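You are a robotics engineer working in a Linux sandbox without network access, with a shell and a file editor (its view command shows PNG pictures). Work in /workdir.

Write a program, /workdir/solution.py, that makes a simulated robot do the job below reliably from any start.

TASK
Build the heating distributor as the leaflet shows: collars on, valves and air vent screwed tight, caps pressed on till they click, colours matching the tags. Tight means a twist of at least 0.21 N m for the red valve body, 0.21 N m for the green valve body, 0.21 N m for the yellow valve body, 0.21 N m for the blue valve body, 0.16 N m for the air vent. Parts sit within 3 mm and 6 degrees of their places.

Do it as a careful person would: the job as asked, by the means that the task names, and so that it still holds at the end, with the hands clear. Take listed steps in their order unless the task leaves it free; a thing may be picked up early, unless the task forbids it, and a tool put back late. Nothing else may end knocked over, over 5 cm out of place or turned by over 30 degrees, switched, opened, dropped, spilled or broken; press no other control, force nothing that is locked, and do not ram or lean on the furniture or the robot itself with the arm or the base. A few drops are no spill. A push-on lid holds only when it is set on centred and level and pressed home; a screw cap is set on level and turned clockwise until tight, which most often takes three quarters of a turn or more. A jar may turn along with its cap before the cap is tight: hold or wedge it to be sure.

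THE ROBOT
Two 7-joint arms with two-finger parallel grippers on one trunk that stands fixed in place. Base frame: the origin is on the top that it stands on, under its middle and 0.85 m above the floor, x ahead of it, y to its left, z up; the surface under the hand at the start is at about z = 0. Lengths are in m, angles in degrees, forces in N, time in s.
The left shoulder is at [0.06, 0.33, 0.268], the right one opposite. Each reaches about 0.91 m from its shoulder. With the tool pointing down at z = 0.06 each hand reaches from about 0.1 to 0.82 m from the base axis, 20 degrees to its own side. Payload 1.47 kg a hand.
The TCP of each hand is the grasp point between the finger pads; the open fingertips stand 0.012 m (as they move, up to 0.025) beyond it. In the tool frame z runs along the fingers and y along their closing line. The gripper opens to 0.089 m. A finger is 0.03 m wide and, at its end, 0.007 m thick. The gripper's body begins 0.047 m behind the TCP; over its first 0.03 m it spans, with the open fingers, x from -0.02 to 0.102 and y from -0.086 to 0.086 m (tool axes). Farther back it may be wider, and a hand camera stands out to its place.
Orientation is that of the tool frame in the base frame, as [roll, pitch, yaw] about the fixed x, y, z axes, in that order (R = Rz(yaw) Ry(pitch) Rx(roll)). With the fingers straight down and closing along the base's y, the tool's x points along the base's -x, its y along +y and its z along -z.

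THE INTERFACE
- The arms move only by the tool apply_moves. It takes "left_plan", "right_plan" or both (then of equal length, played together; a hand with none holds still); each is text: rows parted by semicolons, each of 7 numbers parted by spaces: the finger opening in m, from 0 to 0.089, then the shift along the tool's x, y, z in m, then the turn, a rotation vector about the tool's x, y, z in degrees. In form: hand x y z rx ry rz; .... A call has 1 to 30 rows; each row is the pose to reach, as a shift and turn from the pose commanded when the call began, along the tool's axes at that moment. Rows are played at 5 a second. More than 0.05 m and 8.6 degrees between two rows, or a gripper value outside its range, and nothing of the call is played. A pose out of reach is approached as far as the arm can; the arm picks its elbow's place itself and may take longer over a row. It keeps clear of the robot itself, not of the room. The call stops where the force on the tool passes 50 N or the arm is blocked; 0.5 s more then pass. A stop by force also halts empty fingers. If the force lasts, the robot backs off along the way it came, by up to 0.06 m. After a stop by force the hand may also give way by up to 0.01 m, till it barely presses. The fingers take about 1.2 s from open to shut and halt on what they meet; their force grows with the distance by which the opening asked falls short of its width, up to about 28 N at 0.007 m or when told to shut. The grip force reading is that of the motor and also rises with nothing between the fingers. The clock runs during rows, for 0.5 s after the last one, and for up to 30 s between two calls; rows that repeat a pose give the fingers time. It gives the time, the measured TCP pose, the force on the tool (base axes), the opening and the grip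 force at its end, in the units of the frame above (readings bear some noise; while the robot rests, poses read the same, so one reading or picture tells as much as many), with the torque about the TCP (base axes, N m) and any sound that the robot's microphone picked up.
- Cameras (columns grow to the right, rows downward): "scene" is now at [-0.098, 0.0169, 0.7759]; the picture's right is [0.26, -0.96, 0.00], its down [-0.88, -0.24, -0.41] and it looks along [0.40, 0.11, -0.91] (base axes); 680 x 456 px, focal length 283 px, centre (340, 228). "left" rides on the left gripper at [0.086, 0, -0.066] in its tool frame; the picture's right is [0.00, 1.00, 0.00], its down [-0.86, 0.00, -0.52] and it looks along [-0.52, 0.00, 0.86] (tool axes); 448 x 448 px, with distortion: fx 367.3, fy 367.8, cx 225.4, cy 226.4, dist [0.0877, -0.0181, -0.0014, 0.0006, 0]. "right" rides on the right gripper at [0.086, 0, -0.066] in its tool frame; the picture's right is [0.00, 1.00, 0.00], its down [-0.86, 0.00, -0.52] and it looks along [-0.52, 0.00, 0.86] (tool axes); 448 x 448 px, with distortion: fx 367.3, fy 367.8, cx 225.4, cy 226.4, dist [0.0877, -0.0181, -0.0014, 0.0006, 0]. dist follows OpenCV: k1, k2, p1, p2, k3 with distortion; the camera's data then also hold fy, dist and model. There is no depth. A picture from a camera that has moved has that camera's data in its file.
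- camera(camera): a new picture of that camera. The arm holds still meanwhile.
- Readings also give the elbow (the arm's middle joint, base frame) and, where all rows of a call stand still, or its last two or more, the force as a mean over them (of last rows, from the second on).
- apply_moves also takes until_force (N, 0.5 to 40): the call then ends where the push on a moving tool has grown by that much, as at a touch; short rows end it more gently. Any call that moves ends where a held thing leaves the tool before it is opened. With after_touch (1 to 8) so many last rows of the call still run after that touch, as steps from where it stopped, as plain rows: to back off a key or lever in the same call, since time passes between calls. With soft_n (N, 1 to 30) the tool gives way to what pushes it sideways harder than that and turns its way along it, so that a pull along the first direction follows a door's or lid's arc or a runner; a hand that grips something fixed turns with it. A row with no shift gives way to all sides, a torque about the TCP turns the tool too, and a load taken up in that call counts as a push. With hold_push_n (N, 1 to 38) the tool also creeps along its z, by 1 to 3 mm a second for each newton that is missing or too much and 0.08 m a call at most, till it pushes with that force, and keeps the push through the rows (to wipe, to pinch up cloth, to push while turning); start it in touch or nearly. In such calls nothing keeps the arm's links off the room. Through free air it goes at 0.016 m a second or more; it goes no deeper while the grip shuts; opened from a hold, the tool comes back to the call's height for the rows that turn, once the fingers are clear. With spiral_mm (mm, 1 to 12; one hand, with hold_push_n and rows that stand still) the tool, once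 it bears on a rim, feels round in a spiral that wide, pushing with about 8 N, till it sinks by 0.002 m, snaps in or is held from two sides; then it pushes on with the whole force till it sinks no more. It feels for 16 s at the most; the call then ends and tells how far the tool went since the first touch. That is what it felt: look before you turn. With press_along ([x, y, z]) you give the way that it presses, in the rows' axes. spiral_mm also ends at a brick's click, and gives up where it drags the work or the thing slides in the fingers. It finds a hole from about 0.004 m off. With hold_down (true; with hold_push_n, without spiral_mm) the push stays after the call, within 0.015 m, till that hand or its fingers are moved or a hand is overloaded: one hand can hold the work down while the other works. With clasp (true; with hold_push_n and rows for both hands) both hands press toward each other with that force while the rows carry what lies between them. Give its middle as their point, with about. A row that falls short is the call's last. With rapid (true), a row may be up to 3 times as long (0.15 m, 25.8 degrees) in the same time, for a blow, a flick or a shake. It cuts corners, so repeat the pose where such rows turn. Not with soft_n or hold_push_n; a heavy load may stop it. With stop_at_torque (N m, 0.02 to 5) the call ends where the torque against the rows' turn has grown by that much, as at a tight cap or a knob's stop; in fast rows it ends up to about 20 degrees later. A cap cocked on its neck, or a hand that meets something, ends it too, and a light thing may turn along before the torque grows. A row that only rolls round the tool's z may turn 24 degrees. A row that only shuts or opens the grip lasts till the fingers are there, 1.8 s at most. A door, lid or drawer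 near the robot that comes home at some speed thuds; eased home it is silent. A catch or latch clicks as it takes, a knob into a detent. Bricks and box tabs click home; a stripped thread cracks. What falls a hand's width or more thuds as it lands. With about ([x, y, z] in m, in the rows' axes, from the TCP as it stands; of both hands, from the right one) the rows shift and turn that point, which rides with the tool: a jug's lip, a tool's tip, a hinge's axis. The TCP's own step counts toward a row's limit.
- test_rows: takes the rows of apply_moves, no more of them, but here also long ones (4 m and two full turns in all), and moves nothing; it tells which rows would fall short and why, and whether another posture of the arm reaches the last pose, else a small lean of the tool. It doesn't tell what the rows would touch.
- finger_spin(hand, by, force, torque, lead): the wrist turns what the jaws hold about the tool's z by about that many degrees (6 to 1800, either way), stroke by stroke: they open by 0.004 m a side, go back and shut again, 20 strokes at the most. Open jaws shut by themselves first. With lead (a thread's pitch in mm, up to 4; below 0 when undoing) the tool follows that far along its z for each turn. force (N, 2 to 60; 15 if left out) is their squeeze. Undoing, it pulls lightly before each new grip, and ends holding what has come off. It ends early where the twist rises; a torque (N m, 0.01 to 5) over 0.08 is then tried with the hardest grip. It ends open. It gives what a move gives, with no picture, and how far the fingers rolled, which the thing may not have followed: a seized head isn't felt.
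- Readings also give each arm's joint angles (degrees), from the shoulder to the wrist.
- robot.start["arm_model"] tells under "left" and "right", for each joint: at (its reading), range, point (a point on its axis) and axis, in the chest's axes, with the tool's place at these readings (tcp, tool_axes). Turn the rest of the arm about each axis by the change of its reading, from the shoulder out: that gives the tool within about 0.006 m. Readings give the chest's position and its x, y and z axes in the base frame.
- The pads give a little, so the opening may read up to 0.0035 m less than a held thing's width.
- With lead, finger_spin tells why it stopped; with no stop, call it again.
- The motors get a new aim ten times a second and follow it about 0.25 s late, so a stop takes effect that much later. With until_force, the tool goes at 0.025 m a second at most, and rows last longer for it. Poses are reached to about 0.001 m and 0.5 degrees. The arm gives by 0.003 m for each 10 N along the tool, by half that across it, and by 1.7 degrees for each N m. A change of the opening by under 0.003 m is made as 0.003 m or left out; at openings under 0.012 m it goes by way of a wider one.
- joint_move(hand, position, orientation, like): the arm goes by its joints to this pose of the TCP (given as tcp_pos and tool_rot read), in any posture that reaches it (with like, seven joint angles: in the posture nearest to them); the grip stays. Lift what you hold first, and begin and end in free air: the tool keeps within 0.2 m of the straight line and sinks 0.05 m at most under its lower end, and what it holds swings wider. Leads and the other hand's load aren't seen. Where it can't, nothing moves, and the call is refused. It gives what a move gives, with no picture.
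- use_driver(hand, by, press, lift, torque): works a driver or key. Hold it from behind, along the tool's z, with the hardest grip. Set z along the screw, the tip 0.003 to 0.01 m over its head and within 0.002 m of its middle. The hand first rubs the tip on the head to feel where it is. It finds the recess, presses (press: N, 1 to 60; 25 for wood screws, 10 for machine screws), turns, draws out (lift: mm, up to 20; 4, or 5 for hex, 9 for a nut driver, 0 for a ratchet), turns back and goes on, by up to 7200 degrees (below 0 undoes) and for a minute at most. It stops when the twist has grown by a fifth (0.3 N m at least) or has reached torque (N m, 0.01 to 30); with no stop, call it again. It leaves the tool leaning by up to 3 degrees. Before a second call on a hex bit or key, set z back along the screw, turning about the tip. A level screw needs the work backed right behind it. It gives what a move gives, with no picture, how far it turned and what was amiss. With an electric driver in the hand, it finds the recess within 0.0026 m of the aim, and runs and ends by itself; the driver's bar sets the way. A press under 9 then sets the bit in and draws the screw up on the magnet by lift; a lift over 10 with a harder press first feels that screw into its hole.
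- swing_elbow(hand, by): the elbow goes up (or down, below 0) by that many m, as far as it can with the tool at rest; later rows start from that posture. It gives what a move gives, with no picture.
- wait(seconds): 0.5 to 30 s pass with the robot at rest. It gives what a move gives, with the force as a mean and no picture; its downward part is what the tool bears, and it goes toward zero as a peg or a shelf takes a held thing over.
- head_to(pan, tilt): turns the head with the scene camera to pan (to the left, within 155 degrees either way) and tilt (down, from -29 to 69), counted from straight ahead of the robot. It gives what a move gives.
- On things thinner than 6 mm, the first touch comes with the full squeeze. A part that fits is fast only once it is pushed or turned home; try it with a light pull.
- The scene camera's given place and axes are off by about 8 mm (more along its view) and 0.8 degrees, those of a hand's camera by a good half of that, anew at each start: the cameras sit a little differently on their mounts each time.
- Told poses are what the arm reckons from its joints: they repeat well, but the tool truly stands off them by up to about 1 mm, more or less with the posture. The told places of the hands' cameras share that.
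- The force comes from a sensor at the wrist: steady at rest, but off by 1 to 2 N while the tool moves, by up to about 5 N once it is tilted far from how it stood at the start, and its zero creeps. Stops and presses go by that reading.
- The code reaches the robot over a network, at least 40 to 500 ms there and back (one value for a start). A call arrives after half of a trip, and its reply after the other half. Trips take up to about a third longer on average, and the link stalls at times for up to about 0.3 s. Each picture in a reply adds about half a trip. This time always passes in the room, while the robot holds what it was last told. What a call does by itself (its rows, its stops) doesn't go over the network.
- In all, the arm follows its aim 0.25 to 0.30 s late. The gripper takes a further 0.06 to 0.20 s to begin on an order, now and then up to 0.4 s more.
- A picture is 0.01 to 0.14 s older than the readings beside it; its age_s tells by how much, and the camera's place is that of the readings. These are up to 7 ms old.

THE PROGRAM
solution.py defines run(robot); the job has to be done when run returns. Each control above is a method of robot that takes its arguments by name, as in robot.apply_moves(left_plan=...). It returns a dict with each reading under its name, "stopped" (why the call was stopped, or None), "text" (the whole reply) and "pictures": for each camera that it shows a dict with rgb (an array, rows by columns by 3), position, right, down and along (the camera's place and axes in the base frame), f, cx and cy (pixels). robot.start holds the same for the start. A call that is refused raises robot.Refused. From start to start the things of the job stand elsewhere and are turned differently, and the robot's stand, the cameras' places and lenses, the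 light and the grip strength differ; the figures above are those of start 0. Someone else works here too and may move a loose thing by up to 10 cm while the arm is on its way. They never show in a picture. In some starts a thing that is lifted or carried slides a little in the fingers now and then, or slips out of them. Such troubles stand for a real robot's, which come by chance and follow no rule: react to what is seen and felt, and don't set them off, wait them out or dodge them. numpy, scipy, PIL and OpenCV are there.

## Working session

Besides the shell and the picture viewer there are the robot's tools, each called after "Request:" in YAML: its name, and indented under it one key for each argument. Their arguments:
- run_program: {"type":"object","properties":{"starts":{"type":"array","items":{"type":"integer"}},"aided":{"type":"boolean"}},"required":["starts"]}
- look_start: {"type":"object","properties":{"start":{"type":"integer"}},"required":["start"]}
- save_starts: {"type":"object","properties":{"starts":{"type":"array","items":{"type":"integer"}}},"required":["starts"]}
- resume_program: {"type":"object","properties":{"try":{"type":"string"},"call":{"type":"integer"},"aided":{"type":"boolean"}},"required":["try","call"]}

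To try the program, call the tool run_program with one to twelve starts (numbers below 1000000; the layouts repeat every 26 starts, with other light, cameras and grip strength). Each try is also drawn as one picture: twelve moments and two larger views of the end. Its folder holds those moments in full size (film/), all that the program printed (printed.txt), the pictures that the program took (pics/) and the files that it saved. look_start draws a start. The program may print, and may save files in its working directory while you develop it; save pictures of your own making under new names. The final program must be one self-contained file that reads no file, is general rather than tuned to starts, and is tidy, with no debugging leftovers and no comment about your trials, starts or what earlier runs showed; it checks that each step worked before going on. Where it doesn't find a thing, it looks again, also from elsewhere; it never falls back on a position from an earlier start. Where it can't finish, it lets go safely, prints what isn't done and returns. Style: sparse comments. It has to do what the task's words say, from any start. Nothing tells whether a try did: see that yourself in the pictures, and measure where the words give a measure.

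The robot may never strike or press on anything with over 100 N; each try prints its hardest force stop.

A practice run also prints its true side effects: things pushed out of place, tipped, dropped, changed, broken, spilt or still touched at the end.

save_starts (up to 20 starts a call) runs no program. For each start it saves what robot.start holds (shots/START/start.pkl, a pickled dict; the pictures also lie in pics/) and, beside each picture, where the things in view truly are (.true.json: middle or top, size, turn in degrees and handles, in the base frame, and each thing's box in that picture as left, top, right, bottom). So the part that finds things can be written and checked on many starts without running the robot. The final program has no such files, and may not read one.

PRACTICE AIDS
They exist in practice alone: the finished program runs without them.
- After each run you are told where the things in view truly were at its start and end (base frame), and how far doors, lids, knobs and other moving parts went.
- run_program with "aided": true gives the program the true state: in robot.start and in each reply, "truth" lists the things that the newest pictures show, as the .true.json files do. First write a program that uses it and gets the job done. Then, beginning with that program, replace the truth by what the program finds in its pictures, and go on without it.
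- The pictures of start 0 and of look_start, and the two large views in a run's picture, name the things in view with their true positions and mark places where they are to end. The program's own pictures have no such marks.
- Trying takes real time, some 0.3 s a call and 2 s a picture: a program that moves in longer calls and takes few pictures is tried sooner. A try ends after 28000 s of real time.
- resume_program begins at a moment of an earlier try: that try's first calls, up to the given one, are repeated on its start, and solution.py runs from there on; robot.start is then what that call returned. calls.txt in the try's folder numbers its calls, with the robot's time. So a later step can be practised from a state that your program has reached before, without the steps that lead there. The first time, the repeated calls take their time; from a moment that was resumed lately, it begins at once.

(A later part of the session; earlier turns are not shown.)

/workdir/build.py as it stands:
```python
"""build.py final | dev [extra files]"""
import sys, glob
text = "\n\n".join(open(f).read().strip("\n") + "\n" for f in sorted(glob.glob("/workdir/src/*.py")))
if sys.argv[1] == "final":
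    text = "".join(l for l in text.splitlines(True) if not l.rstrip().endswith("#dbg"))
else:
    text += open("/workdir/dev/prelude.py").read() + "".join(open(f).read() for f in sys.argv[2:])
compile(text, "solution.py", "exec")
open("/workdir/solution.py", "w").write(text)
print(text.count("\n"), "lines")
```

```bash
cd /workdir && cat src/h_job.py
```

```text
# ---------------------------------------------------------------- the job

Pick = namedtuple("Pick", "arm part grasps ways user")


class Job:
    def __init__(self, robot):
        self.link, self.bench = Link(robot), Bench()
        self.arms = left, right = Arm(self.link, "left"), Arm(self.link, "right")
        left.other, right.other = right, left
        self.busy, self.lost = set(self.arms), np.zeros(3)
        self.searches = self.in_vain = 0

    def nearest(self, point):
        return sorted(self.arms, key=lambda arm: flat_distance(arm.chain.shoulder, point))

    def park(self, arm):
        postures = (np.r_[PARKED, roll] for roll in sorted(range(-120, 121, 40), key=lambda roll: abs(roll - arm.q[6])))
        arm.travel([Way(0, 0, arm.chain.pose(q), q) for q in postures], self.bench.aloft)
        self.busy.discard(arm)

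    def use(self, arm):
        if arm.other in self.busy:
            self.park(arm.other)
        self.busy.add(arm)

    def peer(self, arm, target, distance, dip, headings):
        """A picture of the target from one of these headings; None if the arm can't get there."""
        self.use(arm)
        aloft = self.bench.aloft
        ways = arm.ways([[look_pose(target, distance, heading, dip)] for heading in headings], aloft, aloft)
        if not ways:
            return None
        arm.travel(ways, aloft)
        return arm.look()

    # ------------------------------------------------------------ looking round

    def sweep(self, x, ys):
        views = [self.peer(self.nearest((x, y))[0], vec(x, y, 0), 0.44, 88, range(-90, 91, 15)) for y in ys]
        return [view for view in views if view]

    def survey(self):
        bench, views = self.bench, []
        for x, ys in ((0.27, (-0.5, -0.28, -0.06, 0.14, 0.36, 0.58, 0.78)), (0.24, np.arange(0.7, -0.65, -0.21)),
                      (0.31, np.arange(-0.6, 0.9, 0.16))):
            views += self.sweep(x, ys)
            bench.bar, quality = find_bar(bench.shape, views)
            trays = [pose for quality, pose in find_trays(views)[:2] if quality > 0.58]
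            print("survey", round(quality, 2), bench.bar.p.round(3), bearing(bench.bar.R[:, 0]).round(), [t.p.round(3) for t in trays], file=LOG)  #dbg
            if quality > 0.45 and len(trays) == 2:
                break
        else:
            raise Trouble("the bar and the two trays were not found")
        bench.trays = trays
        for arm in self.nearest(self.nearest(bench.bar.p)[0].chain.shoulder * -1):
            if flat_distance(arm.chain.shoulder, bench.bar.p) < 0.66:
                views += self.calibrate(arm)
        bench.tags, lead = read_tags(bench.bar, views)
        for distance in (0.24, 0.3, 0.35):
            if lead < 0.3:
                facing = bearing(bench.bar.R[:, 1])
                view = self.peer(self.nearest(bench.bar.p)[0], bench.bar.p, distance, 62, facing + np.arange(-45, 46, 15))
                views += [view] if view and bench.follow_bar(view) else []
                bench.tags, lead = read_tags(bench.bar, views)
        print("tags", bench.tags, round(lead, 2), file=LOG)  #dbg
        if lead < 0.15:
            raise Trouble("the tags could not be read")
        return views

    def calibrate(self, arm):
        """Finds how the hand's camera sits, from pictures of the bar taken from several sides."""
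        bench, side = self.bench, np.sign(arm.chain.shoulder[1])
        for attempt in range(3):
            outward, views = bearing(bench.bar.p - arm.chain.shoulder) + 20 * attempt, []
            for heading, distance, dip in ((-75, 0.27, 75), (-15, 0.23, 58), (45, 0.23, 60), (105, 0.27, 80), (160, 0.27, 70), (15, 0.32, 85)):
                if len(views) < 4:
                    view = self.peer(arm, bench.bar.p + TUBE_Z * Z, distance, dip, outward + side * heading + vec(-15, 0, 15))
                    views += [view] if view else []
            if len(views) < 3:
                return []
            bar, shape = bench.bar, bench.shape
            x = fit(shape, views, lambda x: [(v.told @ nudge(x[3:])).inverse @ bar @ on_table(*x[:3]) for v in views],
                    (0.006, 0.006, 2, 0.004, 0.004, 0.008, 0.4, 0.4, 0.4), (12, 9, 6, 4, 3, 2, 1.5, 1, 1))
            arm.mount.fix, bench.bar = nudge(x[3:]), bar @ on_table(*x[:3])
            print("calib", arm.side, (x * vec(1e3, 1e3, 1, 1e3, 1e3, 1e3, 1, 1, 1)).round(1), [round(agreement(shape, v, bench.bar), 2) for v in views], file=LOG)  #dbg
            if min(agreement(shape, view, bench.bar) for view in views) > 0.45:
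                arm.mount.measured = True
                return views
            arm.mount.fix = Pose()
            self.seek_bar(arm)
        raise Trouble(f"the {arm.side} camera could not be calibrated")

    def seek_bar(self, arm):
        bench, views = self.bench, []
        for shift in (0, 0.12, -0.12, 0.25, -0.25):
            view = self.peer(arm, vec(0.26, bench.bar.p[1] + shift, 0), 0.42, 88, range(0, 360, 30))
            if view:
                views.append(view)
                pose, quality = find_bar(bench.shape, views)
                if quality > 0.45:
                    bench.bar = pose
                    return
        raise Trouble("the bar was not found")

    def search(self, kinds):
        """Looks for missing parts, first where one was lost, from another height and side each time."""
        bench, self.searches, self.in_vain = self.bench, self.searches + 1, self.in_vain + 1
        distance, dip, x = ((0.4, 88, 0.27), (0.3, 75, 0.3), (0.3, 80, 0.14), (0.36, 65, 0.25))[(self.in_vain - 1) % 4]
        near, missing = self.lost * vec(1, 1, 0), sum(map(bench.missing, kinds))
        places = [vec(x, y, 0) for y in np.arange(-0.6, 0.95, 0.45 * distance) if y > bench.leaflet.pose.p[1] + 0.2]
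        for place in [near] + sorted(places, key=lambda place: flat_distance(place, near)):
            for arm in self.nearest(place):
                view = self.peer(arm, place, distance, dip, 70 * self.searches + np.arange(-75, 76, 25))
                if view:
                    print("   search", place.round(2), [(p.kind.name, p.middle.round(3).tolist(), p.pose.axis.round(1).tolist(), round(p.merit, 2)) for p in self.review(view) if p.kind in kinds], "call", CALLS[0], file=LOG); break  #dbg
                    self.review(view)
                    break
            if sum(map(bench.missing, kinds)) < missing:
                self.in_vain = 0
                return

    def review(self, view):
        bench = self.bench
        if view.mount.measured:
            bench.follow_trays([view])
            if view.shows(view.project(bench.bar(np.outer(np.linspace(-0.15, 0.15, 10), X) + TUBE_Z * Z))).mean() > 0.45:
                bench.follow_bar(view)
        return bench.note(view)

    # ------------------------------------------------------------ taking and putting down

    def strain_at(self, arm, seat):
        """How hard it is for the arm to work at the seat."""
        top = self.bench.bar((seat.x, 0, 0))
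        paths = [[Pose(top + z * Z, tool_axes(heading)) for z in (CARRY_Z, 0.11)] for heading in range(0, 360, 30)]
        return np.sort(arm.strain(paths, ROOM))[1] if arm.mount.measured else np.inf

    def plan(self, parts, fits, least):
        """The easiest of the parts to take, and how; fits pairs the arms with the seats that they can work at."""
        bench = self.bench
        solids = {part: bench.solids(part, fringe=least > 0) for part in parts}
        ranked = [(clear_grasps(part, solids[part], least), part) for part in parts]
        ranked = sorted((entry for entry in ranked if entry[0]),
                        key=lambda entry: entry[0][0].toll + 30 * entry[1].handled - 60 * min(entry[1].merit, 0.3))
        for options, part in ranked:
            users = [arm for arm in self.arms if any(user is arm and seat.kind is part.kind for user, seat in fits)]
            for arm in sorted(self.nearest(part.middle), key=lambda arm: arm not in users):
                self.use(arm)
                for batch in (options[:40], options[40:240]):
                    tolls = vec(*(grasp.toll for grasp in batch)) + 15 * min(part.handled, 4) * arm.random.random(len(batch))
                    paths = approaches([grasp.pose for grasp in batch], [part.middle] * len(batch), bench.aloft)
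                    ways = arm.ways(paths, solids[part], bench.aloft, tolls)
                    if ways:
                        return Pick(arm, part, batch, ways, arm.other if users == [arm.other] else arm)
        return None

    def take(self, plan, least):
        """Looks at the part from above, grips it and lifts it; returns the grasp used."""
        bench, arm, part = self.bench, plan.arm, plan.part
        part.handled, self.lost = part.handled + 1, part.middle
        grasp = plan.grasps[arm.travel(plan.ways, bench.aloft).index]
        seen = [p for p in self.review(arm.look()) if p.kind is part.kind and p.overlaps(part) and p.merit > 0]
        print("   hover", part.kind.name, [(round(p.merit, 2), (1000 * (p.middle - part.middle)).round(1).tolist()) for p in seen], file=LOG)  #dbg
        if not seen:
            raise Trouble(f"the {part.kind.name} is not where it was")
        part = seen[0]
        bench.forget(part)
        bench.parts.append(part)
        solids = bench.solids(part, fringe=least > 0)
        options = [g for g in clear_grasps(part, solids, least - 0.001, grasp.pose) if g.toll < grasp.toll + 60]
        options.sort(key=lambda g: g.toll + 0.5 * turn_between(g.pose, grasp.pose))
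        grasp = next((g for g in options if arm.can_follow([backed(g.pose, HOVER_Z), g.pose], solids)), None)
        if grasp is None:
            raise Trouble(f"there is no room for the fingers at the {part.kind.name}")
        print("   grasp", arm.side[0], plan.user.side[0], part.kind.name, part.middle.round(4), part.pose.axis.round(2), "toll", round(grasp.toll), "room", round(grasp.room * 1e3, 1), "open", round(grasp.opening, 4), "tilt", round(angle_between(grasp.pose.axis, -Z)), grasp.flips, file=LOG)  #dbg
        part.failed.append(grasp.pose)
        arm.settle(backed(grasp.pose, HOVER_Z - 0.01), grasp.opening)
        idle = arm.weight
        touched = arm.feel(grasp.pose.p, 0.024, 5, grasp.pose.axis)
        if not arm.is_at(grasp.pose, 0.0025 if touched else 0.004, 4):
            raise Trouble(f"the fingers did not get round the {part.kind.name}")
        arm.grip(0)
        at_grip, width = arm.pose, arm.width
        if not max(grasp.width - 0.008, 0.002) < width < grasp.width + 0.0035:
            raise Trouble(f"the {part.kind.name} was not gripped")
        self.try_lift(arm, part, idle)
        arm.held, arm.gripped = Part(part.kind, centred(at_grip.inverse @ part.pose, part.kind)), width
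        arm.held.handled = part.handled - 1
        bench.forget(part)
        self.withdraw(arm)
        return grasp

    def try_lift(self, arm, part, idle):
        """Lifts the gripped part a little, and sets it back if it brings something heavy along."""
        low = arm.pose
        if arm.slide(low + -0.012 * low.axis, 0.006):
            raise Trouble(f"the {part.kind.name} did not come up")
        print("   lift", round(arm.weight - idle, 1), file=LOG)  #dbg
        if arm.weight - idle > 2.3:
            self.link.call("wait", seconds=0.5)
            if arm.weight - idle > 2.3:
                arm.slide(low, 0.004)
                part.snags += 1
                if part.snags > 1:
                    raise Impasse(f"a {part.kind.name} is jammed on something and can't be lifted by itself")
                raise Trouble(f"the {part.kind.name} is caught on something")

    def withdraw(self, arm):
        """Lifts the hand clear of everything on the table."""
        pose = arm.pose
        if pose.p[2] < 0.07 and pose.axis[2] < -0.8 and arm.slide(backed(pose, 0.09)):
            raise Trouble(f"the {arm.side} hand was stopped as it drew back")
        arm.rise(CARRY_Z if arm.held else max(HOVER_Z, CARRY_Z if pose.axis[2] > -0.8 else 0))

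    def placings(self, arm, tip, taker):
        """Ways to set the held part on a free spot where the taker can pick it up well, and the tool's poses there."""
        bench, held = self.bench, arm.held
        kind, solids = held.kind, bench.solids()
        tool = Pose(R=turn(arm.pose.R[:, 1], tip) @ arm.pose.R)
        axis = (tool @ held.pose).axis
        lying = abs(axis[2]) < 0.7
        tool = Pose(R=aligning(axis, unit(axis * vec(1, 1, 0)) if lying else np.sign(axis[2]) * Z) @ tool.R)
        tool = tool + ((kind.width if lying else kind.height) / 2 * Z - tool(held.middle))
        options = [(Pose(spot, turn(Z, yaw)) @ tool, gap) for spot, gap in bench.free_spots() for yaw in range(0, 360, 20)]
        options = [options[i] for i in arm.random.permutation(len(options))[:900]]
        ends, gaps = [end for end, _ in options], vec(*(gap for _, gap in options))
        then = [next_grasp(Part(kind, end @ held.pose), arm.random.uniform(0, 360)) for end in ends]
        room = hand_room(ends, arm.width + 0.014, solids)
        if taker:
            room = np.minimum(room, hand_room(then, kind.girth + 0.012, solids))
        good = np.flatnonzero(room > 0.003)[:300]
        tolls = 4000 * np.maximum(0.012 - room[good], 0) + 2000 * np.maximum(0.02 - gaps[good], 0)
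        if taker:
            tolls += taker.strain(approaches([then[i] for i in good], [ends[i](held.middle) for i in good], bench.aloft), solids)
        ends, tolls = [ends[i] for i in good[np.isfinite(tolls)]], tolls[np.isfinite(tolls)]
        paths = [[end + (CARRY_Z + 0.01 - end.p[2]) * Z, end + 0.08 * Z, end] for end in ends]
        return arm.ways(paths, solids, bench.aloft, tolls), ends

    def put_down(self, arm, flip, user):
        """Sets the held part down for the user, tipped up by a quarter turn if flip."""
        bench, held = self.bench, arm.held
        for tip, taker in product((90, 0) if flip else (0,), (user, user.other, None)):
            ways, ends = self.placings(arm, tip, taker)
            if ways:
                break
        way = arm.travel(ways, bench.aloft)
        end = ends[way.index]
        print("   put", tip, taker and taker.side, "at", end(held.middle).round(3), "tool z", end.axis.round(2), "cost", round(way.cost), file=LOG)  #dbg
        self.check_hold(arm)
        arm.settle(way.pose, within=0.002)
        if not arm.feel(end.p + 0.02 * Z, 0, 6):
            arm.settle(end + 0.02 * Z, within=0.002)
            arm.feel(end.p - 0.005 * Z, 0.025, 4)
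        self.check_hold(arm)
        print("      down", round(1e3 * (arm.pose.p[2] - end.p[2]), 1), file=LOG)  #dbg
        if arm.pose.p[2] > end.p[2] + 0.012:
            raise Trouble(f"something is in the way of the {held.kind.name}")
        placed = Part(held.kind, arm.pose @ held.pose, 0.3)
        placed.handled = held.handled
        arm.grip(arm.width + 0.014)
        arm.held = None
        bench.parts.append(placed)
< truncated lines 264-297 >
...lace")

    def set_on(self, arm, seat):
        """Lowers the held part onto the seat; tells whether it came to rest at the right height."""
        held, stud = arm.held, self.bench.bar((seat.x, 0, 0))
        axis = (arm.pose @ held.pose).axis
        tool = Pose(R=aligning(axis, Z) @ arm.pose.R)
        tool = tool + (stud - tool(held.pose.p))
        arm.settle(tool + max(seat.entry + 0.012, CLEAR_Z) * Z)
        if arm.feel(tool.p + (seat.entry + 0.008) * Z, 0, 5):
            return False
        # Each miss tells where the stud is not, and a touch on its chamfer that it is near.
        spots = 0.0004 * vec(*product(range(-12, 13), range(-12, 13), [0]))
        belief, heights = (1 + (np.linalg.norm(spots, axis=1) / 0.0015) ** 2) ** -2.0, []
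        for _ in range(8):
            aim = tool + spots[np.argmax(belief)]
            arm.settle(aim + (seat.entry + 0.007) * Z, within=0.0015)
            touched = arm.feel(aim.p + (seat.start - 0.006) * Z, 0.04, 6)
            foot = arm.pose(held.pose.p)
            print("   set_on", held.kind.name, "x", seat.x, "aim", (1e3 * spots[np.argmax(belief)][:2]).round(1), "at", (1e3 * (foot - stud)).round(1), "touched", touched, "stud", stud.round(4), file=LOG)  #dbg
            self.check_hold(arm)
            if not touched or not seat.start - 0.004 < foot[2] < seat.entry + 0.004:
                break
            if foot[2] < seat.start + min(0.55 * (seat.entry - seat.start), 0.005):
                seat.state, seat.z, arm.held = SET_ON, np.clip(foot[2], seat.home, seat.start + 0.001), None
                return True
            heights = sorted(heights + [foot[2] - seat.entry])
            if len(heights) > 3 and heights[-1] - heights[-3] < 0.0005 and abs(heights[-2]) > 0.0014:
                # A picture leaves open how far along its line of sight the part sits; the stud's flat top tells.
                sight = held.middle - CAMERA_AT
                held.pose += sight * heights[-2] / -(arm.pose.R @ sight)[2]
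                break
            off = flat_distance(spots.T, foot - stud)
            belief *= 0.02 + (ramp(off, 0.0006, 0.0014) * ramp(off, 0.003, 0.002) if foot[2] < seat.entry - 0.0007 else ramp(off, 0.001, 0.0022))
            arm.rise(aim.p[2] + seat.entry + 0.007)
        return False

    def upright_at(self, arm, seat, tips, opening):
        """The tool straight over the seat at its present heading, with the fingertips at this height."""
        return Pose(self.bench.bar((seat.x, 0, tips + fingertip(opening))), tool_axes(heading_of(arm.pose)))

    def regrip(self, arm, seat, height, opening, back):
        """Lets go, rolls back, and takes hold again this far up the part; returns the idle torque."""
        arm.grip(opening)
        if arm.roll(max(arm.arc(self.bench.solids(seat.x), opening)[0], -back)):
            raise Trouble("the hand was stopped as it rolled back")
        arm.settle(self.upright_at(arm, seat, seat.z + height, seat.kind.girth), within=0.001)
        idle = arm.twist
        arm.grip(0)
        if not -0.003 < arm.width - seat.kind.girth < 0.007:
            raise Trouble(f"the {seat.kind.name} is not on its stud")
        return idle

    def screw(self, arm, seat):
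        """Turns the part in, stroke by stroke, and tightens it."""
        kind, solids = seat.kind, self.bench.solids(seat.x)
        loose, turned, stops = kind.girth + 0.009, 0, 0
        while turned < 2500 and stops < 6:
            arm.slide(arm.pose + -0.0015 * Z)
            before, ahead = heading_of(arm.pose), arm.arc(solids, loose)[1]
            stopped = arm.roll(ahead, stop_at_torque=0.1)
            stroke = (before - heading_of(arm.pose) + 10) % 360 - 10
            turned, seat.z = turned + max(stroke, 30), max(seat.z - kind.pitch * stroke / 360, seat.home)
            print("   stroke", round(stroke), "of", ahead, "stopped", stopped, "T", arm.read("ft_torque"), "F", arm.read("contact_force"), "z", arm.pose.p[2].round(4), "total", round(turned), file=LOG)  #dbg
            if stopped or arm.twist > 0.1:
                stops += 1
                if self.tighten(arm, seat):
                    arm.grip(loose + 0.005)
                    seat.z = seat.home
                    return
            self.regrip(arm, seat, kind.hold + 0.001, loose, 330)
        raise Trouble(f"the {kind.name} does not get tight")

    def tighten(self, arm, seat):
        """Small turns until the wrist reads well over the twist asked for; a valve is held by its flats.

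        A torque stop leaves the hand springing back, so plain steps come last."""
        kind, goal = seat.kind, 1.6 * seat.kind.tight
        height, opening, steps = (0.006, 0.04, 32) if kind.sort == "valve" else (kind.hold, kind.girth + 0.009, 9)
        ahead = arm.arc(self.bench.solids(seat.x), opening)[1]
        idle = self.regrip(arm, seat, height, opening, max(110 - ahead, 0))
        if not arm.roll(30, 1, stop_at_torque=0.1) and arm.twist - idle < 0.08:
            return False
        twists = [arm.twist - idle]
        while twists[-1] < goal and len(twists) <= steps:
            arm.roll(np.clip((goal + 0.04 - twists[-1]) / 0.1, 1, 2))
            twists.append(arm.twist - idle)
        print("      twists", np.round(twists, 2).tolist(), "w", arm.width, file=LOG)  #dbg
        return max(twists[-3:]) > 1.3 * kind.tight

    def press(self, arm, seat):
        """Presses the cap home with the shut fingertips."""
        top = seat.home + seat.kind.height
        for attempt in range(3):
            if attempt == 0:
                arm.rise(top + 0.018 + fingertip(0))
            above = self.upright_at(arm, seat, top + 0.014, 0)
            arm.settle(above)
            arm.grip(0)
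            self.link.heard = ""
            arm.play([(0, 0, 0, z, 0, 0, 0) for z in np.r_[0.004, np.arange(0.008, 0.034, 0.0015)]], until_force=38)
            print("   press", repr(self.link.heard), "tips", round(arm.pose.p[2] - 0.025, 4), "F", arm.read("contact_force"), file=LOG)  #dbg
            if "snap" in self.link.heard or "click" in self.link.heard:
                seat.z = seat.home
                return
        raise Trouble(f"the {seat.kind.name} did not click")

    def fasten(self, arm, seat):
        if seat.kind.pitch:
            self.screw(arm, seat)
        else:
            arm.grip(seat.kind.girth + 0.012)
            if seat.kind.sort == "cap":
                self.press(arm, seat)
        self.withdraw(arm)
        self.verify(arm, seat)

    def verify(self, arm, seat):
        """Looks whether the part is home, and from other sides before believing that it is not."""
        bench, states = self.bench, []
        for swing in (0, 60, -120):
            view = arm.look() if not swing else self.peer(
                arm, bench.bar(seat.pose.p + 0.015 * Z), 0.2, 50, heading_of(arm.pose) + swing + np.arange(-45, 46, 15))
            if view and bench.follow_bar(view):
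                states.append(bench.inspect(view, seat))
                if states[-1] == DONE:
                    break
        seat.state = max(states, default=SET_ON)
        if seat.state != DONE:
            seat.z = seat.start
            raise Trouble(f"the {seat.kind.name} is not home")

    def revisit(self, seat):
        """Goes back to a part that is set on but not yet fastened."""
        bench, kind = self.bench, seat.kind
        arm = min(self.arms, key=lambda arm: self.strain_at(arm, seat))
        self.use(arm)
        solids, opening, tips = bench.solids(seat.x), kind.girth + 0.012, seat.z + kind.hold + 0.001
        lows = [Pose(bench.bar((seat.x, 0, tips + fingertip(opening))), tool_axes(heading)) for heading in range(0, 360, 15)]
        tolls = 3000 * np.maximum(0.01 - hand_room(lows, opening, solids), 0) + 20 * arm.random.random(len(lows))
        arm.travel(arm.ways([[backed(low, CARRY_Z), low] for low in lows], solids, bench.aloft, tolls), bench.aloft)
        view = arm.look()
        if not bench.follow_bar(view):
            return self.seek_bar(arm)
        if kind is COLLAR or bench.inspect(view, seat) == EMPTY:
            return self.verify(arm, seat)
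        low = self.upright_at(arm, seat, tips, opening)
        arm.settle(backed(low, CARRY_Z - 0.005), opening)
        if kind.pitch:
            if arm.feel(low.p, 0.03, 5):
                raise Trouble(f"the fingers met something at the {kind.name}")
            self.regrip(arm, seat, kind.hold + 0.001, opening, 330)
        self.fasten(arm, seat)

    # ------------------------------------------------------------ the steps

    def advance(self, seats):
        """One move towards filling these seats."""
        bench = self.bench
        for seat in seats:
            if seat.state == SET_ON:
                return self.revisit(seat)
        empty = [seat for seat in seats if seat.state == EMPTY]
        kinds = {seat.kind for seat in empty}
        parts = [part for part in bench.parts if part.kind in kinds]
        if not parts or any(map(bench.missing, kinds)) and not self.in_vain:
            if self.in_vain >= 8:
                raise Impasse(f"a {next(filter(bench.missing, kinds)).name} can't be found")
            return self.search(kinds)
        strains = {(arm, seat): self.strain_at(arm, seat) for arm in self.arms for seat in empty}
        fits = {(arm, seat) for (arm, seat), strain in strains.items() if strain < strains[arm.other, seat] + 70}
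        if not fits:
            raise Trouble(f"neither arm reaches the place of the {empty[0].kind.name}")
        blockers = [other for other in bench.parts if other not in parts
                    and any(flat_distance(other.middle, part.middle) < 0.07 for part in parts)]
        for choice, least in ((parts, 0.0015), (blockers, 0.0015), (parts, -0.001)):
            plan = self.plan(choice, fits, least)
            if plan:
                break
        else:
            for part in parts:
                bench.forget(part)
            raise Trouble(f"the fingers can't get at the {parts[0].kind.name}")
        grasp = self.take(plan, least)
        arm, kind = plan.arm, plan.part.kind
        centric = angle_between(grasp.pose.axis, -Z) < 5 and abs(arm.held.middle[0]) < 0.002
        places = [seat for seat in empty if seat.kind is kind and (arm, seat) in fits]
        if places and arm.holds_upright and grasp.width == kind.girth and (centric or not kind.pitch):
            self.fasten(arm, self.mount(arm, places))
        else:
            self.put_down(arm, grasp.flips, plan.user)

    def empty_hand(self, arm, anywhere):
        if arm.lost_hold:
            self.lost, self.in_vain, arm.held = arm.pose.p, 0, None
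        if arm.held and anywhere:
            arm.feel(arm.pose.p * vec(1, 1, 0), 0.04, 4)
            self.lost, self.in_vain, arm.held = arm.pose.p, 0, None
        if not arm.held and arm.opening == 0 and arm.pose.p[2] < HOVER_Z - 0.02:
            arm.grip(min(arm.width + 0.012, OPEN))
        self.withdraw(arm)
        if arm.held:
            self.put_down(arm, False, arm)

    def recover(self):
        """Brings both hands up, empty."""
        for arm in self.arms:
            for attempt in range(4):
                try:
                    self.empty_hand(arm, attempt > 2)
                    break
                except Trouble as trouble:
                    print(trouble)
                    print("TROUBLE in recover", trouble, "call", CALLS[0], file=LOG)  #dbg

    def take_stock(self):
        bench, views = self.bench, self.survey()
        bench.seats, self.lost = leaflet_seats(bench.tags), bench.bar.p
        bench.follow_trays([view for view in views if view.mount.measured])
        for view in views:
            if any(viewing([view], tray.p, 260) for tray in bench.trays):
                bench.note(view)
        print("parts", [(p.kind.name, p.middle.round(3).tolist(), round(p.merit, 2)) for p in bench.parts], file=LOG)  #dbg

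    def build(self):
        self.take_stock()
        for sort in ("collar", "valve", "air vent", "cap"):
            seats = [seat for seat in self.bench.seats if seat.kind.sort == sort]
            for _ in range(10 + 6 * len(seats)):
                if all(seat.state == DONE for seat in seats):
                    break
                try:
                    print("t", self.link.reading["clock"], "call", CALLS[0], [s.state for s in self.bench.seats], file=LOG)  #dbg
                    self.advance(seats)
                except Trouble as trouble:
                    print(f"{trouble}; trying again")
                    print("TROUBLE", trouble, "call", CALLS[0], file=LOG)  #dbg
                    if STOP_AT_TROUBLE(trouble): return  #dbg
                    self.recover()
            else:
                return

    def leave(self):
        self.recover()
        for arm in list(self.busy):
            self.park(arm)


def centred(pose, kind):
    """A part's pose in the tool's frame once the jaws have squared it up."""
    part, axis = Part(kind, pose), pose.axis
    square = unit(axis * (vec(1, 0, 1) if abs(axis[1]) < 0.7 else Y))
    R = aligning(axis, square) @ pose.R
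    return Pose(part.middle * vec(1, abs(part.middle[1]) > 0.008, 1) - R[:, 2] * kind.height / 2, R)


def measure_held(arm, view, lead):
    """Finds how the part sits between the fingers, and tells whether that is clear; a slip has to fit better by lead."""
    held, local = arm.held, view.pose.inverse @ arm.pose
    kind, middle, fits = held.kind, held.middle, []
    rolls = (0, 30) if kind.pitch else (0,)
    for (slip, spread), roll in product(((0, (0.0015, 0.0006, 1)), (0, (0.003, 0.003, 5)), (0.005, (0.003, 0.003, 5))), rolls):
        def place(x):
            return Pose(middle + (x[0], x[1], x[2] + slip), turn(Y, x[3])) @ (held.pose + -middle) @ Pose(R=turn(Z, roll + x[4]))

        x = fit(kind.shape, [view], lambda x: [local @ place(x)], (spread[0], 0.001, *spread[1:], 15 if kind.pitch else 0.1), (7, 5, 3, 2, 1.3, 1))
        fits.append((agreement(kind.shape, view, arm.pose @ place(x)), place(x), x + (0, 0, slip, 0, roll)))
    steady, slipped = (max(some, key=lambda entry: entry[0]) for some in (fits[:len(rolls)], fits[len(rolls):]))
    moved = abs(slipped[2][2]) > 0.002 or abs(slipped[2][3]) > 3
    quality, pose, _ = slipped if moved and slipped[0] > steady[0] + lead else steady
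    print("   held", kind.name, [(round(f[0], 2), (f[2] * vec(1e3, 1e3, 1e3, 1, 1)).round(1).tolist()) for f in (steady, slipped)], "SLIP" if pose is slipped[1] else "", file=LOG)  #dbg
    if quality > 0.3:
        held.pose = pose
    return quality > 0.3


def run(robot):
    job = Job(robot)
    for stage in (job.build, job.leave):
        try:
            stage()
        except (Trouble, Impasse) as trouble:
            print(trouble)
    undone = [seat.kind.name for seat in job.bench.seats if seat.state != DONE]
    print("Not done: " + ", ".join(undone or ["everything"]) if undone or not job.bench.seats else "The distributor is built.")
```

```bash
cd /workdir && python3 build.py dev /tmp/x1.py && tail -30 solution.py && ls runs | tail -5
```

```text
2001 lines
    CALLS[0] += 1
    side = a.get('hand') or a.get('camera') or ('left' if 'left_plan' in a else 'right')
    show = {k: (np.round(v, 3).tolist() if isinstance(v, list) else (f"{v.count(';') + 1} rows, last {v.split(';')[-1]}" if k.endswith('plan') else v)) for k, v in a.items() if k != 'like'}
    try:
        r = _call(self, name, **a)
    except Trouble as e:
        print(CALLS[0], name, show, 'REFUSED', e, file=RAW); raise
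    g = self.reading
    extra = [l[:160] for l in r['text'].splitlines() if not l.startswith(('left_', 'right_', 'chest', 'head', 'clock', 'stops so far')) and 'joints allow' not in l] if name != 'camera' else ''
    print(CALLS[0], name, show, '->', 't', g['clock'], *(g[f'{side}_{k}'] for k in ('tcp_pos', 'tool_rot', 'contact_force', 'ft_torque', 'opening', 'joint angles')), extra, file=RAW)
    if 'leant' in r['text']: print('   LEANT', [l for l in r['text'].splitlines() if 'leant' in l], 'call', CALLS[0], file=LOG)
    heard = [l for l in r['text'].splitlines() if l.startswith('heard')]
    if heard: print('   HEARD', heard, 'call', CALLS[0], file=LOG)
    if name == 'camera' and JOB[0]:
        job = JOB[0]; arm = [x for x in job.arms if x.side == side][0]; pic = {k: v for k, v in r['pictures'][side].items() if k != 'rgb'}
        P = lambda p: None if p is None else (p.p, p.R)
        pickle.dump(dict(call=CALLS[0], cam=side, pic=pic, tool=P(arm.pose), opening=arm.width, fix=P(arm.mount.fix), measured=arm.mount.measured, truth=r.get('truth'),
                         bar=P(job.bench.bar), trays=[P(t) for t in job.bench.trays], held=arm.held and (arm.held.kind.name, P(arm.held.pose)), who=sys._getframe(2).f_code.co_name,
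                         seats=[(s.kind.name, s.x, s.z, s.state) for s in job.bench.seats], parts=[(p.kind.name, P(p.pose), p.merit) for p in job.bench.parts],
                         q={x.side: x.read('joint angles') for x in job.arms}), META); META.flush()
    return r
Link.call = _logged
_init = Job.__init__
def _init2(self, robot):
    _init(self, robot); JOB[0] = self
Job.__init__ = _init2
_n=[0]
def STOP_AT_TROUBLE(t):
    _n[0]+=1
    return _n[0]>=10
030_start35
030_start36
030_start37
030_start41
031_start37
```

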